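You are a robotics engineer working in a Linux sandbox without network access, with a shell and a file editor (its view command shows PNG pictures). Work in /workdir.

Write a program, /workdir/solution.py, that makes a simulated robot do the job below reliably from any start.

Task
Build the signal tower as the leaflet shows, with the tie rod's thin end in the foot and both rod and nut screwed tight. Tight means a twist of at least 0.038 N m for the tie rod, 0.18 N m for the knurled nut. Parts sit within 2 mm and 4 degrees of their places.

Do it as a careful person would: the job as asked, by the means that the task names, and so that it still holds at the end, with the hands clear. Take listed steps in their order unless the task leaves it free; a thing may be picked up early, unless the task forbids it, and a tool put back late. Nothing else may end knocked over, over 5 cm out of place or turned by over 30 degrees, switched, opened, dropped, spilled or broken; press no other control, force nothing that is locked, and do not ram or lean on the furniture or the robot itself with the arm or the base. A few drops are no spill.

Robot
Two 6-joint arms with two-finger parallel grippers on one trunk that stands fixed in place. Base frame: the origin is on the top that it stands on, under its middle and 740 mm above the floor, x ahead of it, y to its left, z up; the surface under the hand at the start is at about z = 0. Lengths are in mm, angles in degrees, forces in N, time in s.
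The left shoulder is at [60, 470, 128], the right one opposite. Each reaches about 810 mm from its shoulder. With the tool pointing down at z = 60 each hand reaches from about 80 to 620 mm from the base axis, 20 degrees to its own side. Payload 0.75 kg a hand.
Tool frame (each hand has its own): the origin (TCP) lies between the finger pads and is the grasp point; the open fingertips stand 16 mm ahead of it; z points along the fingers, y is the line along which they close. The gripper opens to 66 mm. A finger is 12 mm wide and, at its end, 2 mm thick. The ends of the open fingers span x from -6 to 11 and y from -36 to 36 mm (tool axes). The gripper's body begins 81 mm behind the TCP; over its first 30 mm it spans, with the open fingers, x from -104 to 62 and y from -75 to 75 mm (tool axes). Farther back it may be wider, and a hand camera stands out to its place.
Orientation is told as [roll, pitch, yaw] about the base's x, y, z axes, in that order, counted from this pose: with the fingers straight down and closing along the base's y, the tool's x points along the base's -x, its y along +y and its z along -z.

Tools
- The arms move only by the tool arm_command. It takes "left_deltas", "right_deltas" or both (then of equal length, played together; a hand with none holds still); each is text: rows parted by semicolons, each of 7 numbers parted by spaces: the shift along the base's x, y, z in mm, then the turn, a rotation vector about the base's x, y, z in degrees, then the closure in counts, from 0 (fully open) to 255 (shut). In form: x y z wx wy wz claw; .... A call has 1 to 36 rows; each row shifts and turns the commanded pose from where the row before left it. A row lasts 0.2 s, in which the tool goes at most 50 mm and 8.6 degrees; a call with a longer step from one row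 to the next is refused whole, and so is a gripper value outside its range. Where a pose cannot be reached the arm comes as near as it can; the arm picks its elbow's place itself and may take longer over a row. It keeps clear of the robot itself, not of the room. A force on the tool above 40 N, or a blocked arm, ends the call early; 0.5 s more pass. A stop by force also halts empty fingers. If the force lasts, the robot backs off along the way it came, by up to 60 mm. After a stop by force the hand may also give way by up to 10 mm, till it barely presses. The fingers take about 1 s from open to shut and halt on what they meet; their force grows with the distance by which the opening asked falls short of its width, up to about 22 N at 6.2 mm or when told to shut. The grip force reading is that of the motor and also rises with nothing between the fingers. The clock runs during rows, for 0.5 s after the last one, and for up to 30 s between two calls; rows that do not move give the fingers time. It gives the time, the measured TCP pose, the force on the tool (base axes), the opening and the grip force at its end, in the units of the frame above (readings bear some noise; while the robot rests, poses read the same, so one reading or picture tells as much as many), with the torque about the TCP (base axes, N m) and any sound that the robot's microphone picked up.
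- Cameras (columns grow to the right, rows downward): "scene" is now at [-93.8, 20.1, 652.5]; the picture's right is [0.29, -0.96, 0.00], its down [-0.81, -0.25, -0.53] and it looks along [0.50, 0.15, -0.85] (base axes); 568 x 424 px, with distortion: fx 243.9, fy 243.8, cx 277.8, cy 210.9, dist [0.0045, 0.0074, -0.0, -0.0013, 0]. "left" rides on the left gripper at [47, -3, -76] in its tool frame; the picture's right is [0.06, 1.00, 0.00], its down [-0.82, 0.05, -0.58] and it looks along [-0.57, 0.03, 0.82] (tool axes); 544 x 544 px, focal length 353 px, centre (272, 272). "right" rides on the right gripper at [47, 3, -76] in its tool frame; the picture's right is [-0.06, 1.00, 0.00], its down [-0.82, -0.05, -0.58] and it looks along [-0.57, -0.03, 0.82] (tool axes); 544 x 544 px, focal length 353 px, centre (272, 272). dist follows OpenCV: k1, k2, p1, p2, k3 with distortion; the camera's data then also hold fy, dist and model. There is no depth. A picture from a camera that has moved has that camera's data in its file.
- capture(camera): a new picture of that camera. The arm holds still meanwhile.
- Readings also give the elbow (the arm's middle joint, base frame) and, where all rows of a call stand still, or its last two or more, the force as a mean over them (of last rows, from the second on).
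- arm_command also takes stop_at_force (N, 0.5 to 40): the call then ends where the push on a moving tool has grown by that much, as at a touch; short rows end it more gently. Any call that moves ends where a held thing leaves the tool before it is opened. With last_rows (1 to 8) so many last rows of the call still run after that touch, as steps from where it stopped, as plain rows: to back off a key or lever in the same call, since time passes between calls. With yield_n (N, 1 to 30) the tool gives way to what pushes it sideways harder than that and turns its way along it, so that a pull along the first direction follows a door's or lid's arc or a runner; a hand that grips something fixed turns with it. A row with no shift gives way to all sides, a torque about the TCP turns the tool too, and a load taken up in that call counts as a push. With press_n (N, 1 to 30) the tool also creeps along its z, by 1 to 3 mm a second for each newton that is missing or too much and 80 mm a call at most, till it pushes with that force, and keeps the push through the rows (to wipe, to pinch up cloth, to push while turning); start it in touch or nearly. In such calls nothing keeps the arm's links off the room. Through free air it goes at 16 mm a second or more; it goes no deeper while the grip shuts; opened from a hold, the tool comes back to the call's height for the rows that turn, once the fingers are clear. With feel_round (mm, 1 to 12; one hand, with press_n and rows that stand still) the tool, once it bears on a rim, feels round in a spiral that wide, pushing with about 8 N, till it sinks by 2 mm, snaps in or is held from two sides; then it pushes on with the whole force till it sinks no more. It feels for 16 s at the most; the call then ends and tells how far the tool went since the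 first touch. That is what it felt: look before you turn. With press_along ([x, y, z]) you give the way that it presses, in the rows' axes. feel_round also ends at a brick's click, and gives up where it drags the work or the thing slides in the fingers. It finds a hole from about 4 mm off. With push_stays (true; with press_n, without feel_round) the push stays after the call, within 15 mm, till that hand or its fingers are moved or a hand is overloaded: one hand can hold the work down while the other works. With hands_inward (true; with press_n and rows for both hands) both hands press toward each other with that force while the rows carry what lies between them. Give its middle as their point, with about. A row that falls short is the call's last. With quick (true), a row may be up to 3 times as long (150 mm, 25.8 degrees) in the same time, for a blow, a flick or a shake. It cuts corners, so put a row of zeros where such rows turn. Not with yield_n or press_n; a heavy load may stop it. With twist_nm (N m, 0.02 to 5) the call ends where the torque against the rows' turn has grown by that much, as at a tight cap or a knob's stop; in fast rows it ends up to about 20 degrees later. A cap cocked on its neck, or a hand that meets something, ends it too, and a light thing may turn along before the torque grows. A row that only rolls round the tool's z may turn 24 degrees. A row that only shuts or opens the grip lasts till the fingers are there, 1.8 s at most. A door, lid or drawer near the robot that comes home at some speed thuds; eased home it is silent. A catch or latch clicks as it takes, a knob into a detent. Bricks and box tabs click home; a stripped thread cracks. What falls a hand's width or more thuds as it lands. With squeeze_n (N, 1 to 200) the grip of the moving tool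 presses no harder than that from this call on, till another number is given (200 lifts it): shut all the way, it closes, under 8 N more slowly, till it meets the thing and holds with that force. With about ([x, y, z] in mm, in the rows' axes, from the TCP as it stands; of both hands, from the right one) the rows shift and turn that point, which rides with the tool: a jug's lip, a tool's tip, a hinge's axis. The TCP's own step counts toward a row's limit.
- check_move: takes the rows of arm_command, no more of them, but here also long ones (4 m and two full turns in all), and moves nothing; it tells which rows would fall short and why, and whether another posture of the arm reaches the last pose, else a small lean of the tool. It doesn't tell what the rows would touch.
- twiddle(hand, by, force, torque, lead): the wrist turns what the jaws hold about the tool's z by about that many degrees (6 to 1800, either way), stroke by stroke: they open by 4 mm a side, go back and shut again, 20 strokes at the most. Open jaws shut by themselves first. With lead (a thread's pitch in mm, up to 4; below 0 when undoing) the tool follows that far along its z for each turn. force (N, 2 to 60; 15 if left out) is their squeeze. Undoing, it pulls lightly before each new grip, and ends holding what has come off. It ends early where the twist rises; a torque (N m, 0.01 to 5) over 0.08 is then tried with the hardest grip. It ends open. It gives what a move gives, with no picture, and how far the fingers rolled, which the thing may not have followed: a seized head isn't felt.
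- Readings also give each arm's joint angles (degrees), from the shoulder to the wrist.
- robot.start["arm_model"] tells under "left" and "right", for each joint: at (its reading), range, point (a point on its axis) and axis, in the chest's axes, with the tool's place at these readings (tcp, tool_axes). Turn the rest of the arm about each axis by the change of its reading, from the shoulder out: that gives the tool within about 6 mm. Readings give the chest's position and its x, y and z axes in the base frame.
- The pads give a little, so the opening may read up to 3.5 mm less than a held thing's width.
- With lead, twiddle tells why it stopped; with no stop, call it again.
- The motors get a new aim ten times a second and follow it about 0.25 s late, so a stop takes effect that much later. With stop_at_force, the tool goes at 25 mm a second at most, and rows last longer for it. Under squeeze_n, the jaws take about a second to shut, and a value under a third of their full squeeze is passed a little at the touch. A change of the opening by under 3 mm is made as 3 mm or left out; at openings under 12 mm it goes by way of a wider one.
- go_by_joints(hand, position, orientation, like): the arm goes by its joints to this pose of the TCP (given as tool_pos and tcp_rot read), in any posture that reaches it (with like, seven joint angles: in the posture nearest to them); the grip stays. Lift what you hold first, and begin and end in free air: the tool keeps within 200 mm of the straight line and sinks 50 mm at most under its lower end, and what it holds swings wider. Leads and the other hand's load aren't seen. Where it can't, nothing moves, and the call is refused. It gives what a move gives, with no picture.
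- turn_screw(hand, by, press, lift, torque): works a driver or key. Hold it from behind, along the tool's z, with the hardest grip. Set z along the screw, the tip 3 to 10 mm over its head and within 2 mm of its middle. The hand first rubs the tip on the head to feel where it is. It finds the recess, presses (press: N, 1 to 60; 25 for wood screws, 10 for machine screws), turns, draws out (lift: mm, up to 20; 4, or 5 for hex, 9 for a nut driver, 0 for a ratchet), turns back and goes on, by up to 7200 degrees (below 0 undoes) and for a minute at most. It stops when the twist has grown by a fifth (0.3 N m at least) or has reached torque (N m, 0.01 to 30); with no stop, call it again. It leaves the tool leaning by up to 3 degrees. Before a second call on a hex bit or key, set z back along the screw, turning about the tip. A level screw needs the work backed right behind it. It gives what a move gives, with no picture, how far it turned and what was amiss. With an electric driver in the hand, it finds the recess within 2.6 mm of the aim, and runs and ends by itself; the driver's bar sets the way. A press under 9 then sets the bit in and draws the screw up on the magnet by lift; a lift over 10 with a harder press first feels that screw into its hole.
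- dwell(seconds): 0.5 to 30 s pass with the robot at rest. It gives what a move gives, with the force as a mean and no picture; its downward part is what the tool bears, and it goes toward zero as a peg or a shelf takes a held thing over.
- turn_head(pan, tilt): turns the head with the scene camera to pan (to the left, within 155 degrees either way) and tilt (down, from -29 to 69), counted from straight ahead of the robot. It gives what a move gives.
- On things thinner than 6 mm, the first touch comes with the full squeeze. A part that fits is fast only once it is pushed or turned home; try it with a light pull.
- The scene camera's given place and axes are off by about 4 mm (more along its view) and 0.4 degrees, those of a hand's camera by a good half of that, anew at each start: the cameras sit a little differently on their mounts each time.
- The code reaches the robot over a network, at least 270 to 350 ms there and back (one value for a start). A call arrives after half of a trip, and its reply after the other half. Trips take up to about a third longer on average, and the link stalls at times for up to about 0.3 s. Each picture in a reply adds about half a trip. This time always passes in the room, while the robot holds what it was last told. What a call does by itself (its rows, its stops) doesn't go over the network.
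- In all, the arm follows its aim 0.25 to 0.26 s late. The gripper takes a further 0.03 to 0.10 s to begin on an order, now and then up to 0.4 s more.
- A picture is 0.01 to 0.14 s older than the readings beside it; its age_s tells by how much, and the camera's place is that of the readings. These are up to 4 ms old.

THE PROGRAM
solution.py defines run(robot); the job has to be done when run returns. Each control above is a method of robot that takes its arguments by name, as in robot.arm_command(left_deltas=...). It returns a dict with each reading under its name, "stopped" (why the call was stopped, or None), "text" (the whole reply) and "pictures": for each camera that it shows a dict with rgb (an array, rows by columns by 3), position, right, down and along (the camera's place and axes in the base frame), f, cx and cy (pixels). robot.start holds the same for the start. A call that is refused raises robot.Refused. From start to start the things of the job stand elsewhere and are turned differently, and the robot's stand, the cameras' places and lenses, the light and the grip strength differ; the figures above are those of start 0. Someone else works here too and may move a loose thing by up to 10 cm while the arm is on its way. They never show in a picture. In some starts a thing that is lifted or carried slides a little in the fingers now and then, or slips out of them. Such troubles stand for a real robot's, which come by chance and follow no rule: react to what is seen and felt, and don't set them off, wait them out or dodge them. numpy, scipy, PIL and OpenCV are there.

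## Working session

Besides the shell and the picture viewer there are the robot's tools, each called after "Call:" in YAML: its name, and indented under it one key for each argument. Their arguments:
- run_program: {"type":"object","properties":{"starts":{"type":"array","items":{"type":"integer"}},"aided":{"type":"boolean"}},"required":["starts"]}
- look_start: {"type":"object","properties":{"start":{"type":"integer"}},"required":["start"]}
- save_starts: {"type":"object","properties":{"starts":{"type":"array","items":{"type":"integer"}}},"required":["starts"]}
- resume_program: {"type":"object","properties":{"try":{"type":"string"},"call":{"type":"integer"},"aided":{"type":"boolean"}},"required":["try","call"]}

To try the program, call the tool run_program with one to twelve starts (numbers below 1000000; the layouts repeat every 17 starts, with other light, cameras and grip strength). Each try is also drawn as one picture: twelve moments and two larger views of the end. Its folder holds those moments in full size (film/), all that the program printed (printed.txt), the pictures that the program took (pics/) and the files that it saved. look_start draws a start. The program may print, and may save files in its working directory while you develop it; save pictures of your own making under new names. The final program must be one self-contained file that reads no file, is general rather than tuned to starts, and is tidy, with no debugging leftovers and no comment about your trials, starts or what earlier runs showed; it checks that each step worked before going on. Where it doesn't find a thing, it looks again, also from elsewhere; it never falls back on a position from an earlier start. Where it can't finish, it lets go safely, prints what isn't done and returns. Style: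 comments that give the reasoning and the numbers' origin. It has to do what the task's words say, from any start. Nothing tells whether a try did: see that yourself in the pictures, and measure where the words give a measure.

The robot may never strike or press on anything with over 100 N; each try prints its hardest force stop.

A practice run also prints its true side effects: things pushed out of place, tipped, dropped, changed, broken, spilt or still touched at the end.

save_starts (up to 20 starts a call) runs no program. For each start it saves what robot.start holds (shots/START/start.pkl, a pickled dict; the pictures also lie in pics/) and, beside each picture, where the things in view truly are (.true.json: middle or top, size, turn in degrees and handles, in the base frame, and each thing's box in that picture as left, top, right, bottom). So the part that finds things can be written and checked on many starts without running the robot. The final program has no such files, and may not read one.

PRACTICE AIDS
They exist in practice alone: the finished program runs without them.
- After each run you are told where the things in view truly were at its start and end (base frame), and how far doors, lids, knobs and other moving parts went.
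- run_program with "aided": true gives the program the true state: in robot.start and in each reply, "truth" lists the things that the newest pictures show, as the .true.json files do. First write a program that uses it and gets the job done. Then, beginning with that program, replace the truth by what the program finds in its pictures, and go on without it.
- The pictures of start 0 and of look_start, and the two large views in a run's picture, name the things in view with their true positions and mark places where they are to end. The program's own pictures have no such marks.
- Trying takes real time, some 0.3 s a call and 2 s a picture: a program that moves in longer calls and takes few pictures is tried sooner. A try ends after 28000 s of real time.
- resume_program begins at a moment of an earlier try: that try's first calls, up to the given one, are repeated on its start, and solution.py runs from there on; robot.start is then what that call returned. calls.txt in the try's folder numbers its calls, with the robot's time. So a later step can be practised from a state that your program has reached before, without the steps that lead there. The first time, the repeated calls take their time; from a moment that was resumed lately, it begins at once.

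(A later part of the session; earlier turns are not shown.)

```bash
cd /workdir; ls; ls dev src runs; wc -l src/*.py dev/*.py; cat dev/build.sh; cat solution.py
```

```text
dev
pics
runs
shots
solution.py
src
start0
dev:
D.pkl
G.pkl
__pycache__
build.sh
c1.py
c2.py
c3.py
c4.py
c5.py
c6.py
e1.py
e2.py
harness.py
kin.py
lib.py
mont.py
plot.py
s1.py
s2.py
s3.py
show.py
t1.py
t2.py
t3.py
t4.py
t5.py
t6.py
t7.py
t8.py
t9.py
tower.py
vis0.py

runs:
002_start1
003_start1
004_start1
006_start1
006_start13
007_start6
008_start0
009_start0

src:
10_base.py
20_arm.py
30_view.py
35_kit.py
40_room.py
50_robot.py
   109 src/10_base.py
   127 src/20_arm.py
   181 src/30_view.py
   132 src/35_kit.py
   116 src/40_room.py
   190 src/50_robot.py
    18 dev/c1.py
    18 dev/c2.py
    38 dev/c3.py
     8 dev/c4.py
    20 dev/c5.py
    13 dev/c6.py
    40 dev/e1.py
    39 dev/e2.py
    29 dev/harness.py
    23 dev/kin.py
    76 dev/lib.py
    16 dev/mont.py
    18 dev/plot.py
     6 dev/s1.py
     9 dev/s2.py
     8 dev/s3.py
    16 dev/show.py
    20 dev/t1.py
    11 dev/t2.py
    16 dev/t3.py
    48 dev/t4.py
    27 dev/t5.py
    38 dev/t6.py
    45 dev/t7.py
    18 dev/t8.py
    10 dev/t9.py
   855 dev/tower.py
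   133 dev/vis0.py
  2471 total
#!/bin/bash
cd /workdir; cat src/[0-9]*.py > dev/tower.py
import sys; sys.path.insert(0,'/workdir/dev')
from e2 import run
```

```bash
cd /workdir; cat src/10_base.py src/20_arm.py
```

```text
"""Build the signal tower: tie rod, buzzer, five lamp tiers, cover and knurled nut.

The arms read several degrees off and the fits are a fraction of a millimetre, so the program
first calibrates each arm against the kit's board with its hand camera, then finds every part by
fitting its known outline to the pictures, and looks again before each grasp and each fit.

Lengths are in mm, angles in degrees. Poses are 4 x 4 matrices in the base frame.
"""
import copy

import cv2
import numpy as np
from scipy.optimize import linear_sum_assignment
from scipy.spatial.transform import Rotation

X, Y, Z = np.eye(3)


class Failed(Exception):
    """A step did not work; the text tells which."""


# ---------------------------------------------------------------------------------- geometry

def norm(v):
    return np.linalg.norm(v, axis=-1)


def unit(v):
    return v / np.maximum(norm(v), 1e-12)[..., None]


def wrap(degrees):
    return (degrees + 180) % 360 - 180


def angle(a, b):
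    return np.degrees(np.arccos(np.clip((unit(a) * unit(b)).sum(-1), -1, 1)))


def turn(axis, degrees):
    """Poses that turn about the x, y or z axis (0, 1, 2); degrees may be an array."""
    a = np.radians(degrees)
    i, j = (axis + 1) % 3, (axis + 2) % 3
    T = np.tile(np.eye(4), np.shape(a) + (1, 1))
    T[..., i, i] = T[..., j, j] = np.cos(a)
    T[..., j, i] = np.sin(a)
    T[..., i, j] = -np.sin(a)
    return T


def shift(p):
    T = np.tile(np.eye(4), np.shape(p)[:-1] + (1, 1))
    T[..., :3, 3] = p
    return T


def twist(v):
    """Poses from six numbers each: a shift and a rotation vector."""
    v = np.asarray(v, float)
    T = shift(v[..., :3])
    T[..., :3, :3] = Rotation.from_rotvec(v[..., 3:], degrees=True).as_matrix()
    return T


def untwist(T):
    return np.concatenate([T[..., :3, 3], Rotation.from_matrix(T[..., :3, :3]).as_rotvec(degrees=True)], -1)


def apply(T, points):
    return points @ np.swapaxes(T[..., :3, :3], -1, -2) + T[..., None, :3, 3]


def origin(T):
    return T[..., :3, 3]


def axis_of(T):
    return T[..., :3, 2]


def along(point, direction):
    """A pose at the point with its z along the direction, turned no more than that takes."""
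    w = np.cross(Z, direction)
    w = unit(w) if norm(w) > 1e-9 else X
    return twist(np.r_[point, w * angle(Z, direction)])


def between(A, B, steps):
    """The poses on the straight way from A to B, both included."""
    return A @ twist(np.linspace(0, 1, steps + 1)[:, None] * untwist(inv(A) @ B))


def circle(count):
    a = np.arange(count) * 2 * np.pi / count
    return np.c_[np.cos(a), np.sin(a), 0 * a]


def cylinder_hull(pose, radius, low, high):
    return apply(pose, np.r_[circle(24) * radius + low * Z, circle(24) * radius + high * Z])


def jacobian(function, x):
    """The function's value at x and its derivatives, by finite differences."""
    value = function(x)
    return value, np.stack([(function(x + d * 1e-3) - value) / 1e-3 for d in np.eye(len(x))], -1)


inv = np.linalg.inv


# ---------------------------------------------------------------------------------- the arms

# Links and joint ranges are those of robot.start["arm_model"].
SHOULDER = np.array([60.0, 470.0, 128.0])
UPPER_ARM = np.array([59.55, 0.0, 300.0])
FOREARM, HAND = 300.0, 199.7
JOINT_MIN = np.array([-175, -104, 2, -175, -105, -175])
JOINT_MAX = np.array([175, 70, 178, 175, 126, 175])
POINTING_DOWN = turn(1, 180)                    # the pose from which orientations are counted

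# What is unknown about an arm, with its expected size: six joint offsets, the shift and lean of
# its base (which also take up the scene camera's error) and the seat of its camera.
ARM_SPREAD = np.array([1.5, 1.5, 1.5, 3, 3, 3, 9, 9, 3, .3, .3, 2, 2, 2, .25, .25, .25])
PICTURE_SPREAD = np.array([.35, .35, .35, .06, .06, .06])     # what that model leaves unexplained


def chain(q):
    """Elbow, wrist and tool poses for joint angles q, seen from the shoulder."""
    elbow = turn(2, q[..., 0]) @ turn(1, q[..., 1]) @ shift(UPPER_ARM) @ turn(1, q[..., 2])
    wrist = elbow @ shift(Z * FOREARM) @ turn(2, q[..., 3]) @ turn(1, q[..., 4])
    return elbow, wrist, wrist @ turn(2, q[..., 5]) @ shift(Z * HAND)


def solve_chain(T):
    """Joint angles for tool poses seen from the shoulder; NaN out of reach.

    Elbow up and wrist bent one way only: between two such postures the joints can move straight
    without passing the wrist's singularity.
    """
    w = origin(T) - axis_of(T) * HAND
    out, upper = np.hypot(w[..., 0], w[..., 1]), norm(UPPER_ARM)
    c = (norm(w) ** 2 - upper ** 2 - FOREARM ** 2) / (2 * upper * FOREARM)
    bend = np.arccos(np.where(np.abs(c) <= 1, c, np.nan))
    crank = np.arctan2(UPPER_ARM[0], UPPER_ARM[2])
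    lean = np.arctan2(out, w[..., 2]) - np.arctan2(FOREARM * np.sin(bend), upper + FOREARM * c)
    q1, q2, q3 = np.degrees([np.arctan2(w[..., 1], w[..., 0]), lean - crank, bend + crank])
    W = turn(1, -q2 - q3) @ turn(2, -q1) @ T
    q4, q5, q6 = np.degrees([np.arctan2(W[..., 1, 2], W[..., 0, 2]), np.arccos(np.clip(W[..., 2, 2], -1, 1)),
                             np.arctan2(W[..., 2, 1], -W[..., 2, 0])])
    return np.stack([q1, q2, q3, q4, q5, q6], -1)


def sag_and_friction(q):
    """How far the joints rest from their command, and the half width of their dead band.

    Both grow with gravity's torque (N m, from the link masses of this kind of arm); the factors
    are fitted to the difference between commanded and read angles.
    """
    elbow, wrist, tool = chain(q)
    masses = [(0.8, origin(elbow) * 0.65), (0.73, origin(elbow) + axis_of(elbow) * 186),
              (0.71, origin(wrist) + axis_of(wrist) * 92)]

    def torque(pivot, about, carried):
        return sum(9.81e-3 * m * (np.cross(p - pivot, -Z) * about).sum(-1) for m, p in carried)

    shoulder_t = torque(0, elbow[..., :3, 1], masses)
    elbow_t = torque(origin(elbow), elbow[..., :3, 1], masses[1:])
    roll_t = torque(origin(wrist), axis_of(elbow), masses[2:])
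    one = np.ones_like(roll_t)
    sag = np.stack([0 * one, 0.18 * shoulder_t, 0.17 * elbow_t, 1.2 * roll_t, 0 * one, 0 * one], -1)
    band = np.stack([0.32 * one, 0.14 + 0.08 * np.abs(shoulder_t), 0.11 * elbow_t, 0.12 * one, 0.05 * one, 0.2 * one], -1)
    return sag, band


class Arm:
    """One arm: where its readings put the tool, and where the tool truly is."""

    def __init__(self, name):
        self.name = name
        self.side = 1 if name == "left" else -1
        self.nominal_base = shift(SHOULDER * [1, self.side, 1])
        # The hand camera's seat (columns: right, down, along) as its pictures' data give it.
        right, ahead = unit(np.array([[0.06 * self.side, 0.9982, 0], [-0.5738, 0.0345 * self.side, 0.8183]]))
        self.nominal_seat = shift([47.1, -2.85 * self.side, -76.4])
        self.nominal_seat[:3, :3] = np.c_[right, unit(np.cross(ahead, right)), unit(ahead - right * (ahead @ right))]
        self.errors = np.zeros(len(ARM_SPREAD))
        self.covariance = np.diag(ARM_SPREAD ** 2)
        self.sightings = []
        self.q = self.command = self.gap = None
        self.claw = 0

    def base(self, errors):
        return self.nominal_base @ twist(np.r_[errors[6:11], 0])

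    def links(self, q):
        return [self.base(self.errors) @ T for T in chain(q + self.errors[:6])]

    def tool(self, q=None):
        return self.links(self.q if q is None else q)[2]

    def seat(self, errors=None):
        return self.nominal_seat @ twist((self.errors if errors is None else errors)[11:])

    def camera(self, q, errors):
        return self.base(errors) @ chain(q + errors[:6])[2] @ self.seat(errors)

    def joints(self, T):
        """The readings at which the tool truly stands at T."""
        return wrap(solve_chain(inv(self.base(self.errors)) @ T) - self.errors[:6])

    def read_joints(self, T):
        """The joint angles behind a pose as the robot reports it."""
        return solve_chain(inv(self.nominal_base) @ T)

    def expect_camera(self, q):
        """The camera's pose at q and that pose's covariance, in the camera's axes."""
        T = self.camera(q, self.errors)
        _, J = jacobian(lambda e: untwist(inv(T) @ self.camera(q, e)), self.errors)
        return T, J @ self.covariance @ J.T + np.diag(PICTURE_SPREAD ** 2)

    def learn(self, q, seen, information):
        """Add a picture whose camera pose was measured, and refit the errors to all of them."""
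        information = np.linalg.solve(np.eye(6) + information * PICTURE_SPREAD ** 2, information)
        values, vectors = np.linalg.eigh((information + information.T) / 2)
        self.sightings.append((q, inv(seen), (vectors * np.sqrt(np.maximum(values, 0))).T))
        qs, back, roots = map(np.array, zip(*self.sightings))
        for _ in range(4):
            r, J = jacobian(lambda e: (roots @ untwist(back @ self.camera(qs, e))[..., None])[..., 0], self.errors)
            H, g = np.diag(ARM_SPREAD ** -2), self.errors / ARM_SPREAD ** 2
            # A picture that disagrees with the rest by more than chance (6 degrees of freedom) counts less.
            left = r - J @ np.linalg.solve(H + np.einsum("nij,nik->jk", J, J), g + np.einsum("nij,ni->j", J, r))
            weight = 1 / (1 + (left ** 2).sum(1) / 12)
            H = H + np.einsum("n,nij,nik->jk", weight, J, J)
            self.errors = self.errors - np.linalg.solve(H, g + np.einsum("n,nij,ni->j", weight, J, r))
        self.covariance = inv(H)
```

```bash
cd /workdir; cat src/30_view.py src/35_kit.py
```

```text
# ---------------------------------------------------------------------------------- pictures

def colour_cast(picture):
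    """A camera's tint, from the robot's own neutral black: it fills a tenth or more of any picture."""
    pixels = cv2.blur(picture["rgb"], (5, 5)).reshape(-1, 3).astype(float)
    grey = pixels[np.argsort(pixels.sum(1))[len(pixels) // 50:len(pixels) // 8]].mean(0)
    return grey / grey.mean()


class View:
    """A picture, freed of its tint, with its camera's pose (columns: right, down, along)."""

    def __init__(self, picture, cast):
        self.rgb = (picture["rgb"] / cast).astype(np.float32)
        self.focal = np.array([picture["f"], picture.get("fy", picture["f"])])
        self.centre = np.array([picture["cx"], picture["cy"]]) - 0.5
        if "dist" in picture:
            K = np.array([[self.focal[0], 0, self.centre[0]], [0, self.focal[1], self.centre[1]], [0, 0, 1]])
            self.rgb = cv2.undistort(self.rgb, K, np.array(picture["dist"], float))
        u, _, vt = np.linalg.svd(np.array([picture[k] for k in ("right", "down", "along")], float).T)
        self.pose = shift(np.array(picture["position"], float))
        self.pose[:3, :3] = u @ vt
        # The root evens out the contrast of edges in light and dark places.
        self.image = cv2.GaussianBlur(np.sqrt(self.rgb / 255), (0, 0), 0.8)
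        self.free = np.ones(self.rgb.shape[:2], np.uint8)

    def project(self, points, pose=None):
        """Pixels of the points; those behind the camera land far outside the picture."""
        c = apply(inv(self.pose if pose is None else pose), points)
        return np.where(c[..., 2:] > 15, c[..., :2] / np.maximum(c[..., 2:], 15) * self.focal + self.centre, -1e4)

    def on_plane(self, pixels, height):
        rays = np.c_[(pixels - self.centre) / self.focal, np.ones(len(pixels))] @ self.pose[:3, :3].T
        eye = origin(self.pose)
        return eye + rays * ((height - eye[2]) / np.minimum(rays[:, 2], -1e-3))[:, None]

    def index(self, pixels):
        height, width = self.free.shape
        i = np.clip(np.round(pixels), 0, [width - 1, height - 1]).astype(int)
        return i[..., 1], i[..., 0]

    def sees(self, pixels):
        inside = ((pixels > 4) & (pixels < np.array(self.free.shape[::-1]) - 5)).all(-1)
        return inside & (self.free[self.index(pixels)] > 0)

    def hide(self, points):
        """Leave out what lies behind the convex hull of the points."""
        pixels = self.project(points)
        pixels = pixels[pixels[:, 0] > -1e4]
        if len(pixels) > 2:
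            cv2.fillConvexPoly(self.free, cv2.convexHull(np.round(pixels).astype(np.int32)), 0)

    def warmth(self):
        """Red against blue: low on the board's blue mat, higher on all that borders it."""
        rgb = cv2.GaussianBlur(self.rgb, (0, 0), 1.5)
        return (rgb[..., 0] - rgb[..., 2]) / (rgb[..., 0] + rgb[..., 2] + 30)

    def snap(self, points, tangents, reach, kind="edge"):
        """Look across each point, up to reach pixels off, for any "edge", a thin bright "line", or
        the blue mat on the tangent's left with "wood" or something "dark" on its right.

        Returns which points are in sight, which found one, and their pixels and normals.
        """
        pixels = self.project(points)
        ahead = unit(self.project(points + 0.1 * tangents) - pixels)
        normals = ahead[:, ::-1] * [1, -1]
        t = np.arange(-reach - 2, reach + 2.01, 0.5)
        samples = pixels[:, None] + t[:, None] * normals[:, None]
        profile = sum(cv2.remap(self.image, (samples + k * ahead[:, None]).astype(np.float32), None, cv2.INTER_CUBIC,
                                borderMode=cv2.BORDER_REPLICATE) for k in (-1, 0, 1)) / 3
        slope = profile[:, 5:-3] - profile[:, 3:-5]
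        curve = strength = norm(slope)
        if kind == "line":
            light = profile.sum(2)
            curve = light[:, 4:-4]
            strength = (curve - np.maximum(light[:, :-8], light[:, 8:])) * 0.75
        elif kind != "edge":
            beside, mat = profile[:, :-8], profile[:, 8:]
            if kind == "wood":
                right_kind = (beside[..., 0] > beside[..., 1]) & (beside[..., 1] > beside[..., 2] + 0.01)
            else:
                right_kind = beside[..., 2] < 0.9 * mat[..., 2]
            strength = np.where(right_kind & (mat[..., 2] > mat[..., 0] + 0.02), strength * 0.6, 0)
        t = t[4:-4]
        peaks = np.zeros_like(curve)
        peaks[:, 1:-1] = np.where((curve[:, 1:-1] >= curve[:, :-2]) & (curve[:, 1:-1] > curve[:, 2:]), strength[:, 1:-1], 0)
        # Of the clear peaks the nearest wins; 0.012 is about three times the pictures' grain.
        k = np.clip((np.clip(peaks, 0, 0.05) ** 0.7 * np.exp(-(t / reach) ** 2)).argmax(1), 1, len(t) - 2)
        rows = np.arange(len(k))
        a, b, c = curve[rows, k - 1], curve[rows, k], curve[rows, k + 1]
        off = t[k] + 0.5 * np.clip((a - c) / (2 * (a - 2 * b + c) - 1e-9), -1, 1)
        seen = self.sees(pixels)
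        return seen, seen & (peaks[rows, k] > 0.012), pixels + normals * off[:, None], normals


def descend(distances, x, prior, scale, rounds=3):
    """Robust Gauss-Newton on pixel distances, with prior as the information about x = 0.

    Returns x, the distances left and the information that they hold.
    """
    for _ in range(rounds):
        r, J = jacobian(distances, x)
        weight = 1 / (1 + (r / scale) ** 2) ** 2
        H = J.T @ (J * weight[:, None])
        x = x - np.linalg.solve(H + prior, J.T @ (weight * r) + prior @ x)
    return x, distances(x), H


class Shape:
    """A turned part: its section as (radius, height) corners, the circular edges that show well,
    and the cylinders (radius, from, to) whose outline shows. Heights count from its underside."""

    def __init__(self, section, rings, walls):
        self.section = np.array(section, float)
        self.rings, self.walls = rings, walls
        self.radius, self.height = self.section.max(0)
        solid = np.zeros((int(self.height * 4) + 18, int(self.radius * 4) + 10), np.uint8)     # 0.25 mm cells
        cv2.fillPoly(solid, [np.round((self.section + [0, 2]) * 4).astype(np.int32)], 1)
        self.solid = cv2.erode(solid, np.ones((5, 5), np.uint8)) > 0

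    def middle(self, pose):
        return origin(pose) + axis_of(pose) * self.height / 2

    def hull(self, pose, margin=0.0):
        return cylinder_hull(pose, self.radius + margin, -margin, self.height + margin)

    def edges(self, pose, view, spacing=4.0):
        """Points about spacing pixels apart on the edges that the view can see, with their tangents."""
        eye = apply(inv(pose), origin(view.pose)[None])[0]
        step = spacing * norm(eye - Z * self.height / 2) / view.focal[0]
        points, tangents = [], []
        for r, z in self.rings:
            a = np.linspace(0, 2 * np.pi, int(np.clip(2 * np.pi * r / step, 10, 100)), endpoint=False)
            points.append(np.c_[r * np.cos(a), r * np.sin(a), z + 0 * a])
            tangents.append(np.c_[-np.sin(a), np.cos(a), 0 * a])
        out = np.hypot(eye[0], eye[1])
        for r, low, high in self.walls:
            if out > 1.3 * r:
                z = np.linspace(low, high, int(np.clip((high - low) * out / norm(eye) / step, 1, 60)) + 2)[1:-1]
                for a in np.arctan2(eye[1], eye[0]) + np.arccos(r / out) * np.array([-1, 1]):
                    points.append(np.c_[r * np.cos(a) + 0 * z, r * np.sin(a) + 0 * z, z])
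                    tangents.append(np.tile(Z, (len(z), 1)))
        points, tangents = np.vstack(points), np.vstack(tangents)
        rays = points[:, None] + unit(eye - points)[:, None] * np.r_[1:8:0.7, 8:2 * self.radius + 10:2.5][:, None]
        r = np.minimum(np.hypot(rays[..., 0], rays[..., 1]) * 4 + 0.5, self.solid.shape[1] - 1).astype(int)
        z = np.clip((rays[..., 2] + 2) * 4 + 0.5, 0, self.solid.shape[0] - 1).astype(int)
        visible = ~self.solid[z, r].any(1)
        return apply(pose, points[visible]), tangents[visible] @ pose[:3, :3].T


def fit_shape(shape, pose, views, spread, reaches=(6, 3, 2)):
    """Move a shape until its edges lie on those in the views.

    spread tells how far off the pose may be: mm along its x, y and z, then degrees of lean.
    Returns the pose, the share of its visible edges that the pictures bear out, and the covariance.
    """
    pivot = pose @ shift(Z * shape.height / 2)
    prior = np.diag(np.r_[spread[:3], spread[3], spread[3]] ** -2.0)

    def moved(x):
        return pivot @ twist(np.r_[x, 0]) @ shift(-Z * shape.height / 2)

    x = np.zeros(5)
    for reach in reaches:
        matches, in_sight = [], 0
        for view in views:
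            points, tangents = shape.edges(moved(x), view)
            if len(points):
                seen, found, pixels, normals = view.snap(points, tangents, reach)
                matches.append((view, apply(inv(moved(x)), points[found]), pixels[found], normals[found]))
                in_sight += seen.sum()
        if sum(len(m[1]) for m in matches) < 12:
            return pose, 0.0, inv(prior)

        def distances(x):
            return np.concatenate([((v.project(apply(moved(x), p)) - at) * n).sum(1) for v, p, at, n in matches])

        x, r, H = descend(distances, x, prior, max(reach / 3, 0.6))
    return moved(x), (np.abs(r) < 0.8).sum() / in_sight, inv(H + prior)


# ---------------------------------------------------------------------------------- the kit

# All sizes of the kit are measured in hand-camera pictures taken from many sides.
BOARD_TOP = 9.0
BOARD_HALF = np.array([140.0, 320.0])           # the wood; its short side runs along the board's x
MAT_HALF = np.array([134.0, 314.05])            # the blue mat on it
LINE_HALF = np.array([128.85, 308.8])           # the thin white line on the mat

FOOT = Shape([(0, 0), (57.8, 0), (57.8, 14.6), (14, 17.6), (14, 33), (25, 33), (25.1, 54), (22, 54), (21.2, 52.8),
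              (21.1, 47.6), (3, 47), (3, 35), (0, 35)],
             [(57.82, 2), (57.84, 14.6), (25.15, 54.1), (21.2, 52.8), (21.07, 47.64), (2.8, 46.7), (25, 33.1)],
             [(25.05, 34, 53)])


def rectangle(half, height, step):
    """Points round a rectangle, and the outward normal at each."""
    points, normals = [], []
    for k in (0, 1):
        t = np.arange(-half[1 - k] + step, half[1 - k] - step / 2, step)
        for out in np.eye(3)[k] * np.array([[-1], [1]]):
            points.append(out * half[k] + t[:, None] * np.eye(3)[1 - k] + Z * height)
            normals.append(np.tile(out, (len(t), 1)))
    return np.vstack(points), np.vstack(normals)


def foot_outline(foot, eye):
    """Points where the foot's base borders on the mat as seen from the eye, and normals that lead off the mat."""
    out = circle(60)
    facing = out @ (eye - origin(foot)) > FOOT.radius
    return origin(foot) + out * FOOT.radius + Z * np.where(facing, 2, 14.6)[:, None], -out


def border_score(view, warmth, poses, points, normals, width):
    """How well the mat ends at the points, for each of several camera poses."""
    on, off = (view.project(points + k * width * normals, poses) for k in (-1, 1))
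    step = np.clip(warmth[view.index(off)] - warmth[view.index(on)], -0.12, 0.12) / 0.12
    return ((step - 0.3) * (view.sees(on) & view.sees(off))).sum(-1)


def find_board(view):
    """The poses of the board and of the foot on it in a scene picture, good to a few millimetres."""
    warmth = view.warmth()

    def search(pose, points, normals, spans, width):
        grid = np.meshgrid(*[np.arange(-span, span + 1e-6, step) for span, step in spans])
        poses = pose @ shift(np.stack([grid[0].ravel(), grid[1].ravel(), 0 * grid[0].ravel()], 1)) @ turn(2, grid[2].ravel())
        scores = border_score(view, warmth, inv(poses) @ view.pose, points, normals, width)
        return poses[scores.argmax()], scores.max() / len(points)

    border = rectangle(MAT_HALF, BOARD_TOP, 25)
    board, _ = search(shift([280, 0, 0]), *border, [(200, 20), (240, 20), (24, 4)], 20)
    board, _ = search(board, *border, [(24, 4), (24, 4), (4, 1)], 10)
    board, board_score = search(board, *rectangle(MAT_HALF, BOARD_TOP, 8), [(4, 1), (4, 1), (1, 0.2)], 3)
    foot = board @ shift(Z * BOARD_TOP)
    for spans, width in (([(84, 6), (264, 6), (0, 1)], 12), ([(8, 1), (8, 1), (0, 1)], 5)):
        foot, foot_score = search(foot, *foot_outline(np.eye(4), origin(inv(foot) @ view.pose)), spans, width)
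    return board, foot, min(board_score, foot_score)


def register(view, covariance, board, foot, rng):
    """Measure a hand camera's pose from the board's lines and, if given, the foot.

    view.pose and covariance tell what to expect. Returns the pose and its information matrix, or
    None where the picture shows too little of them.
    """
    expected, prior = view.pose, inv(covariance * 4)
    eye = origin(expected)

    def steep(points, normals):
        """Those points of the board that are seen from 30 degrees above it or more."""
        points, normals = apply(board, points), normals @ board[:3, :3].T
        keep = unit(eye - points)[:, 2] > 0.5
        return points[keep], normals[keep]

    borders = {"wood": steep(*rectangle(MAT_HALF, BOARD_TOP - 0.2, 6))}
    if foot is not None:
        borders["dark"] = foot_outline(foot, eye)
    points, normals = (np.concatenate(part)[::2] for part in zip(*borders.values()))
    borders["line"] = steep(*rectangle(LINE_HALF, BOARD_TOP, 6))
    if view.sees(view.project(points)).sum() < 10:
        return None

    # Far off, the mat's colour leads the way: draw poses, keep the best and draw closer round them.
    x, spread = np.zeros(6), covariance * 2
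    doubt = np.sqrt(np.trace(covariance[3:, 3:])) * 4.5 + np.sqrt(np.trace(covariance[:3, :3]))      # mm on the board
    warmth = view.warmth()
    for width in (w for w in (24, 16, 10, 6, 4, 3) if w < 1.5 * doubt):
        draws = rng.multivariate_normal(x, spread, 1000)
        scores = border_score(view, warmth, expected @ twist(draws), points, normals, width)
        best = draws[np.argsort(np.einsum("ni,ij,nj->n", draws, prior, draws) - scores)[:40]]
        x, spread = best.mean(0), 1.5 * np.cov(best.T) + 0.03 * spread

    # The white line and the foot's rings have neighbours a few pixels off, so they come in last.
    trial = copy.copy(view)
    for reach in (14, 8, 5, 3, 2, 2):
        trial.pose = expected @ twist(x)
        matches = []
        for kind, (points, outward) in borders.items():
            if len(points) and kind != ("line" if reach > 3 else "dark"):
                seen, found, pixels, normals = trial.snap(points, np.cross(Z, outward), reach, kind)
                # A true stretch of edge lies about equally far off at neighbouring points.
                off = ((pixels - trial.project(points)) * normals).sum(1)
                alike = sum(np.roll(found, k) & (np.abs(np.roll(off, k) - off) < 0.5 + reach / 10) for k in (-2, -1, 1, 2))
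                matches.append((points, seen, found & (alike >= 2), pixels, normals))
        if foot is not None and reach <= 3:
            points, tangents = FOOT.edges(foot, trial, 6)
            matches.append((points, *trial.snap(points, tangents, reach)))
        points, seen, found, pixels, normals = (np.concatenate(m) for m in zip(*matches))
        points, pixels, normals = points[found], pixels[found], normals[found]
        x, r, H = descend(lambda x: ((view.project(points, expected @ twist(x)) - pixels) * normals).sum(1),
                          x, prior, max(reach / 2.5, 0.7))
    good = (np.abs(r) < 0.7).sum(); view.dbg = (good, seen.sum(), found.sum(), x, points, r)
    if good < max(40, 0.45 * seen.sum(), 0.8 * found.sum()):
        return None
    return expected @ twist(x), H


def tier_shape():
    return Shape([(4.4, 0), (20, 0), (20, 6), (25.05, 6), (25.05, 33), (22, 33), (21, 31.8), (21, 27), (4.4, 27)],
                 [(25.05, 33), (21.03, 31.8), (16.95, 27.5), (7.1, 27), (4.2, 26.6), (25.04, 6), (20, 0)],
                 [(25.05, 7, 32)])


TIER = tier_shape()
COVER = Shape([(4.4, 0), (20, 0), (20, 5.7), (25, 5.7), (25.1, 15), (21, 19), (4.4, 19)],
              [(21, 19), (25.1, 15), (25, 5.7), (4.0, 19.1), (20, 0)], [(25.05, 6, 15)])
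NUT = Shape([(3.5, 0), (8, 0), (8, 5), (12.8, 5), (12.8, 16), (3.5, 16)],
            [(12.8, 15.8), (3.45, 16), (12.8, 5), (8, 0)], [(12.8, 6, 15)])
ROD = Shape([(0, 0), (3, 0), (3, 10), (4, 10), (4, 204), (0, 204)],
            [(4, 10), (4, 186), (3.5, 204), (2.3, 0)], [(4, 12, 184), (3, 2, 9), (3.8, 187, 202)])
```

```bash
cd /workdir; cat src/40_room.py src/50_robot.py
```

```text
# ---------------------------------------------------------------------------------- free space

def finger_corners(gap, side):
    """Corners of one finger's sections from tip to root, in the tool frame: (sections, 4, 3)."""
    #            z  x from  x to  thickness
    sections = [(18, -3, 8, 3), (8, -6, 11, 6), (-3, -8, 12, 9), (-16, -14, 17, 13), (-30, -21, 23, 18),
                (-45, -29, 29, 23), (-62, -30, 30, 30), (-78, -30, 30, 36)]
    return np.array([[(x, side * (gap / 2 + y), z) for x in (low, high) for y in (0, thick)]
                     for z, low, high, thick in sections], float)


def hand_balls(gap):
    """Balls (x, y, z, radius) that cover the hand, in the tool frame."""
    fingers = np.vstack([finger_corners(gap, side).reshape(-1, 3) for side in (-1, 1)])
    rail = [(x, y, -93, 13) for x in (-12, 12) for y in np.linspace(-64, 64, 7)]
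    camera = [(50, y, z, 8) for y in (-6, 6) for z in (-80, -90)] + [(34, 0, -92, 12)]
    bracket = [(x, y, z, 12) for y in (-11, 11) for x, z in ((-88, -106), (-93, -118), (-65, -104), (-40, -102))]
    motor = [(0, 0, z, 36) for z in (-125, -160, -200)]
    return np.vstack([np.c_[fingers, np.zeros(len(fingers))], rail, camera, bracket, motor])


def shape_balls(shape, pose):
    """Balls that cover a shape's outside."""
    if shape is ROD:
        points, radius = np.linspace(4, ROD.height - 4, 20)[:, None] * Z, ROD.radius
    else:
        a, radius = np.arange(10) * np.pi / 5, 2.0
        ring = np.c_[np.cos(a), np.sin(a), 0 * a] * (shape.radius - radius)
        points = np.r_[ring + Z * radius, ring + Z * (shape.height - radius)]
    return np.c_[apply(pose, points), np.full(len(points), radius)]


def arm_balls(arm, q, gap, load=None):
    """Centres and radii of the balls that cover an arm and its load at joint angles q."""
    elbow, _, tool = arm.links(q)
    balls = hand_balls(gap) if load is None else np.r_[hand_balls(gap), load]
    forearm = apply(elbow, np.linspace(0, 250, 6)[:, None] * Z)
    upper = origin(arm.nominal_base) + (origin(elbow) - origin(arm.nominal_base))[..., None, :] * np.array([[0.5], [0.75]])
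    return np.concatenate([apply(tool, balls[:, :3]), forearm, upper], -2), np.r_[balls[:, 3], [42] * 8]


class Room:
    """What the arms must keep off: upright and lying cylinders by name, the table and the leaflet."""

    def __init__(self):
        self.board = None
        # The head's post rises from a foot at the base's origin.
        self.things = {"post foot": (np.eye(4), 62, 0, 70), "post": (along(np.zeros(3), [-0.1, 0, 1]), 32, 0, 700)}

    def put(self, name, shape, pose):
        self.things[name] = (pose, shape.radius, 0, shape.height)

    def floor(self, points):
        """The height of what lies under the points: the board or the table."""
        on_board = (np.abs(apply(inv(self.board), points)[..., :2]) < BOARD_HALF).all(-1)
        return np.where(on_board, BOARD_TOP, 0.0)

    def distance(self, points, ignore=()):
        d = np.full(points.shape[:-1], np.inf)
        if "floor" not in ignore:
            d = points[..., 2] - self.floor(points)
        # The leaflet stands at least 15 mm behind the board, up to 60 mm off its middle; it is
        # 420 mm wide and 265 mm high and leans back by 25 degrees or more.
        x, y, z = np.moveaxis(apply(inv(self.board), points), -1, 0)
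        front = (BOARD_HALF[0] + 15 - x) * np.cos(np.radians(25)) + z * np.sin(np.radians(25))
        d = np.minimum(d, np.maximum(front, np.maximum(np.abs(y) - 270, z - 270)))
        for name, (pose, radius, low, high) in self.things.items():
            if name not in ignore:
                p = apply(inv(pose), points)
                out, off = np.hypot(p[..., 0], p[..., 1]) - radius, np.maximum(low - p[..., 2], p[..., 2] - high)
                d = np.minimum(d, np.hypot(np.maximum(out, 0), np.maximum(off, 0)) + np.minimum(np.maximum(out, off), 0))
        return d


def comfort(q):
    """Degrees to the nearest joint limit, the stretched elbow or the straight wrist; < 0 out of reach."""
    margin = np.minimum(np.minimum(q - JOINT_MIN, JOINT_MAX - q).min(-1), np.minimum(q[..., 2] - 14, q[..., 4] - 10))
    return np.nan_to_num(margin, nan=-99)


def joint_line(a, b, step=2.5):
    weights = np.array([1, 1, 1, 0.5, 0.5, 0.3])        # the wrist's joints sweep less room
    return np.linspace(a, b, int(np.abs((b - a) * weights).max() / step) + 2)


def find_route(start, goal, clearance, rng):
    """Joint postures from start to goal between which straight moves stay clear, or None."""
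    ends = clearance(np.array([start, goal]))

    def clear(a, b):
        qs = joint_line(a, b)
        # 20 mm are kept on the way; less near an end that is itself closer to something.
        need = np.minimum(20, np.minimum(ends[0] + norm(qs - start), ends[1] + norm(qs - goal)) - 1.5)
        return (clearance(qs) >= need).all()

    if clear(start, goal):
        return [start, goal]
    vias = start + (goal - start) * rng.uniform(-0.1, 1.1, (300, 1))
    vias += rng.normal(size=vias.shape) * [15, 15, 20, 15, 15, 15] * rng.uniform(0.2, 1.6, (300, 1))
    vias = vias[comfort(vias) > 3]
    vias = vias[clearance(vias) > 25]
    vias = vias[np.argsort(norm(vias - start) + norm(vias - goal))]
    from_start, to_goal = [], []
    for via in vias[:120]:
        reached, leads = clear(start, via), clear(via, goal)
        if reached and leads:
            return [start, via, goal]
        from_start += [via] * int(reached)
        to_goal += [via] * int(leads)
    for a in from_start[:15]:
        for b in to_goal[:15]:
            if clear(a, b):
                return [start, a, b, goal]
    return None


# ---------------------------------------------------------------------------------- moving and looking

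# Points whose hull hides what a finger hides in its own camera's picture; y counts from its pad.
FINGER_OUTLINE = np.array([(8, 1, 18), (-3, 1, 18), (-12, 0, -60), (-13, 0, -74), (26, 0, -40), (26, 45, -55), (-13, 45, -74)])


def tool_pose(point, heading, lean):
    """The tool at a point, leaning from straight down: its camera on top for lean > 0, below for
    lean < 0. The hand's back lies toward the heading for lean > 0. Arguments may be arrays."""
    return shift(point) @ turn(2, heading) @ turn(1, lean) @ POINTING_DOWN


class Workplace:
    """The robot with what it knows about itself and about the room."""

    def __init__(self, robot):
        self.robot = robot
        self.rng = np.random.default_rng(0)
        self.arms = [Arm("left"), Arm("right")]
        self.room = Room()
        self.foot = None
        self.loads = {}                     # arm: (shape, its pose in the tool frame)
        self.casts = {camera: colour_cast(picture) for camera, picture in robot.start["pictures"].items()}
        self.read(robot.start)

    def read(self, reply):
        self.reply = reply
        for arm in self.arms:
            T = shift(np.array(reply[arm.name + "_tool_pos"], float))
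            T[:3, :3] = Rotation.from_euler("xyz", reply[arm.name + "_tcp_rot"], degrees=True).as_matrix()
            arm.q = arm.read_joints(T @ POINTING_DOWN)
            arm.gap = reply[arm.name + "_finger_gap"]
        return reply

    def other(self, arm):
        return self.arms[arm is self.arms[0]]

    # ---- free space

    def clearance(self, arm, qs, gap=None, ignore=(), load=None, above=-np.inf):
        """The least distance of the arm and its load from anything else, for each posture.

        With above, all up to that height counts as taken: a part may lie where it was not seen.
        """
        load = load or self.loads.get(arm)
        centres, radii = arm_balls(arm, qs, arm.gap if gap is None else gap, load and shape_balls(*load))
        least = (np.minimum(self.room.distance(centres, ignore), centres[..., 2] - above) - radii).min(-1)
        if "arm" not in ignore:
            other = self.other(arm)
            theirs, their_radii = arm_balls(other, other.q, other.gap)
            near = norm(centres[..., -9:-8, :] - theirs).min(-1) < 450
            apart = norm(centres[near][:, :, None] - theirs) - radii[:, None] - their_radii
            least[near] = np.minimum(least[near], apart.min((1, 2), initial=np.inf))
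        # The arm's own base is a block about 110 mm in radius, up to a little over the shoulder.
        own = centres[..., :-8, :] - origin(arm.nominal_base)
        return np.minimum(least, (np.maximum(norm(own[..., :2]) - 110, own[..., 2] - 40) - radii[:-8]).min(-1))

    # ---- motion

    def command_joints(self, arm, q):
        """Set the commanded pose outright, so that it is known again; q must be near and in free air."""
        aim = q - sag_and_friction(q)[0]
        T = arm.nominal_base @ chain(aim)[2]
        rpy = Rotation.from_matrix((T @ inv(POINTING_DOWN))[:3, :3]).as_euler("xyz", degrees=True)
        like = np.insert(aim * [-arm.side, 1, 1, -arm.side, 1, -arm.side], 2, 0)     # the left arm counts three joints backward
        self.read(self.robot.go_by_joints(hand=arm.name, position=origin(T).tolist(), orientation=rpy.tolist(), like=like.tolist()))
        arm.command = T

    def send(self, arm, poses, **options):
        """Command nominal poses, a row each; returns why the robot stopped early, or None."""
        for first in range(0, len(poses), 36):
            rows = []
            for T in poses[first:first + 36]:
                row = np.r_[origin(T) - origin(arm.command), untwist(T @ inv(arm.command))[3:]]
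                rows.append(" ".join(f"{v:.4f}" for v in row) + f" {arm.claw}")
                arm.command = T
            reply = self.read(self.robot.arm_command(**{arm.name + "_deltas": ";".join(rows)}, **options))
            if reply["stopped"]:
                return reply["stopped"]
        return None

    def follow(self, arm, qs, pace=40.0, **options):
        """Move through a dense line of postures at up to pace mm a row, easing in and out.

        Each joint is commanded ahead by its sag and by its dead band in the way it is going.
        """
        tools = chain(qs)[2]
        steps = untwist(inv(tools[:-1]) @ tools[1:])
        # Rows may turn by 8.6 degrees; a margin is left for the lead that is added below.
        cost = np.maximum(norm(steps[:, :3]) / pace, np.maximum(norm(steps[:, 3:]), np.abs(np.diff(qs, axis=0)).max(1)) / 7)
        travelled = np.r_[0, np.cumsum(cost + 1e-6)]
        speeds = np.ones(int(travelled[-1] - 0.8) + 3 if travelled[-1] > 0.8 else 2)
        speeds[[0, -1]] = 0.4
        marks = np.r_[0, np.cumsum(speeds)] / speeds.sum() * travelled[-1]
        qs = np.stack([np.interp(marks, travelled, column) for column in qs.T], 1)
        sag, band = sag_and_friction(qs[1:])
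        aims = qs[1:] - sag + band * np.tanh(np.diff(qs, axis=0) / 0.01)
        poses = list(arm.nominal_base @ chain(aims)[2])
        step = untwist(inv(arm.command) @ poses[0])
        lead_in = between(arm.command, poses[0], int(max(norm(step[:3]) / 45, norm(step[3:]) / 8)) + 1)
        return self.send(arm, [*lead_in[1:], *poses[1:]], **options)

    def travel(self, arm, q, ignore=()):
        """Go to a posture through free air."""
        route = find_route(arm.q, q, lambda qs: self.clearance(arm, qs, ignore=ignore, above=45), self.rng)
        if route is None:
            raise Failed(f"no free way for the {arm.name} arm")
        stop = self.follow(arm, np.vstack([joint_line(a, b, 1.0) for a, b in zip(route, route[1:])]))
        if stop:
            raise Failed(f"the {arm.name} arm was stopped on its way: {stop}")

    def straight(self, arm, T, pace=20.0, **options):
        """Move the tool straight to T; returns why it stopped early, or None."""
        qs = arm.joints(between(arm.tool(), T, 30))
        if np.isnan(qs).any():
            raise Failed(f"the {arm.name} arm does not reach")
        return self.follow(arm, qs, pace, **options)

    def settle(self, arm, point, target, tolerance, height_tolerance=1.5, tries=8):
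        """Bring a point of the tool frame to the target, by the three big joints alone.

        The wrist's joints stick and then jump by half a degree, so they are left at rest; so is
        any big joint that need not move. Returns the error left.
        """
        def place(q):
            return apply(arm.tool(np.r_[q, arm.q[3:]]), point[None])[0]

        for attempt in range(tries + 1):
            now, J = jacobian(place, arm.q[:3])
            error = target - now
            if attempt == tries or norm(error[:2]) < tolerance and abs(error[2]) < height_tolerance:
                return error
            scale = 1 / np.array([tolerance, tolerance, height_tolerance])
            options = []
            for used in ([0], [1], [2], [0, 1], [0, 2], [1, 2], [0, 1, 2]):
                step = np.zeros(6)
                step[used] = np.linalg.lstsq(J[:, used] * scale[:, None], error * scale, rcond=None)[0]
                # A joint that moves comes to rest some 0.08 degrees off.
                cost = (((error - J @ step[:3]) * scale) ** 2).sum() + ((0.08 * J[:, used] * scale[:, None]) ** 2).sum()
                options.append((cost if cost > 0 else 0, step))
            self.follow(arm, np.array([arm.q, arm.q + min(options, key=lambda o: o[0])[1]]), 10)

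    def grip(self, arm, gap, **options):
        """Open the fingers to a gap, or shut them with gap 0; returns the opening reached."""
        arm.claw = int(round(255 * (1 - gap / 66)))
        self.send(arm, [arm.command], **options)
        return arm.gap

    # ---- pictures

    def look(self, arm):
        """A picture of the hand's camera; where it shows the board, it also refines the arm's model."""
        view = self.capture(arm.name)
        q = arm.read_joints(view.pose @ inv(arm.nominal_seat))
        view.pose, covariance = arm.expect_camera(q)
        for side in (-1, 1):
            view.hide(apply(arm.tool(q), (FINGER_OUTLINE + Y * arm.gap / 2) * [1, side, 1]))
        view.free = cv2.erode(view.free, np.ones((7, 7), np.uint8))
        background = copy.copy(view)
        background.free = view.free.copy()
        for name, (pose, radius, low, high) in self.room.things.items():
            if name not in ("foot", "foot base"):
                background.hide(cylinder_hull(pose, radius + 2, low, high))
        for holder, (shape, pose) in self.loads.items():
            background.hide(shape.hull(holder.tool() @ pose, 3))
        view.registered = register(background, covariance, self.room.board, self.foot, self.rng)
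        if view.registered:
            arm.learn(q, *view.registered)
        view.q = q
        view.pose = arm.camera(q, arm.errors)
        return view

    def viewpoints(self, arm, target, distance, slant, side=Z):
        """Free postures, nearest first, whose camera looks at the target from within slant degrees of a side."""
        count = 600
        cameras = (along(target, side) @ turn(2, self.rng.uniform(0, 360, count)) @ turn(1, 180 - slant * self.rng.random(count) ** 0.5)
                   @ turn(2, self.rng.uniform(0, 360, count)) @ shift(-Z * distance * self.rng.uniform(0.9, 1.1, (count, 1))))
        qs = arm.joints(cameras @ inv(arm.seat()))
        qs = qs[comfort(qs) > 6]
        qs = qs[self.clearance(arm, qs, above=45) > 30]
        return qs[np.argsort(np.abs(qs - arm.q).max(1))]

    def park(self, arm):
        """Fold the arm up at its own side, out of the cameras' and the other arm's way."""
        self.travel(arm, np.array([-5 * arm.side, -25, 115, 0, 70, np.clip(arm.q[5], -120, 120)]))

    def capture(self, camera):
        return View(self.robot.capture(camera=camera)["pictures"][camera], self.casts[camera])
```

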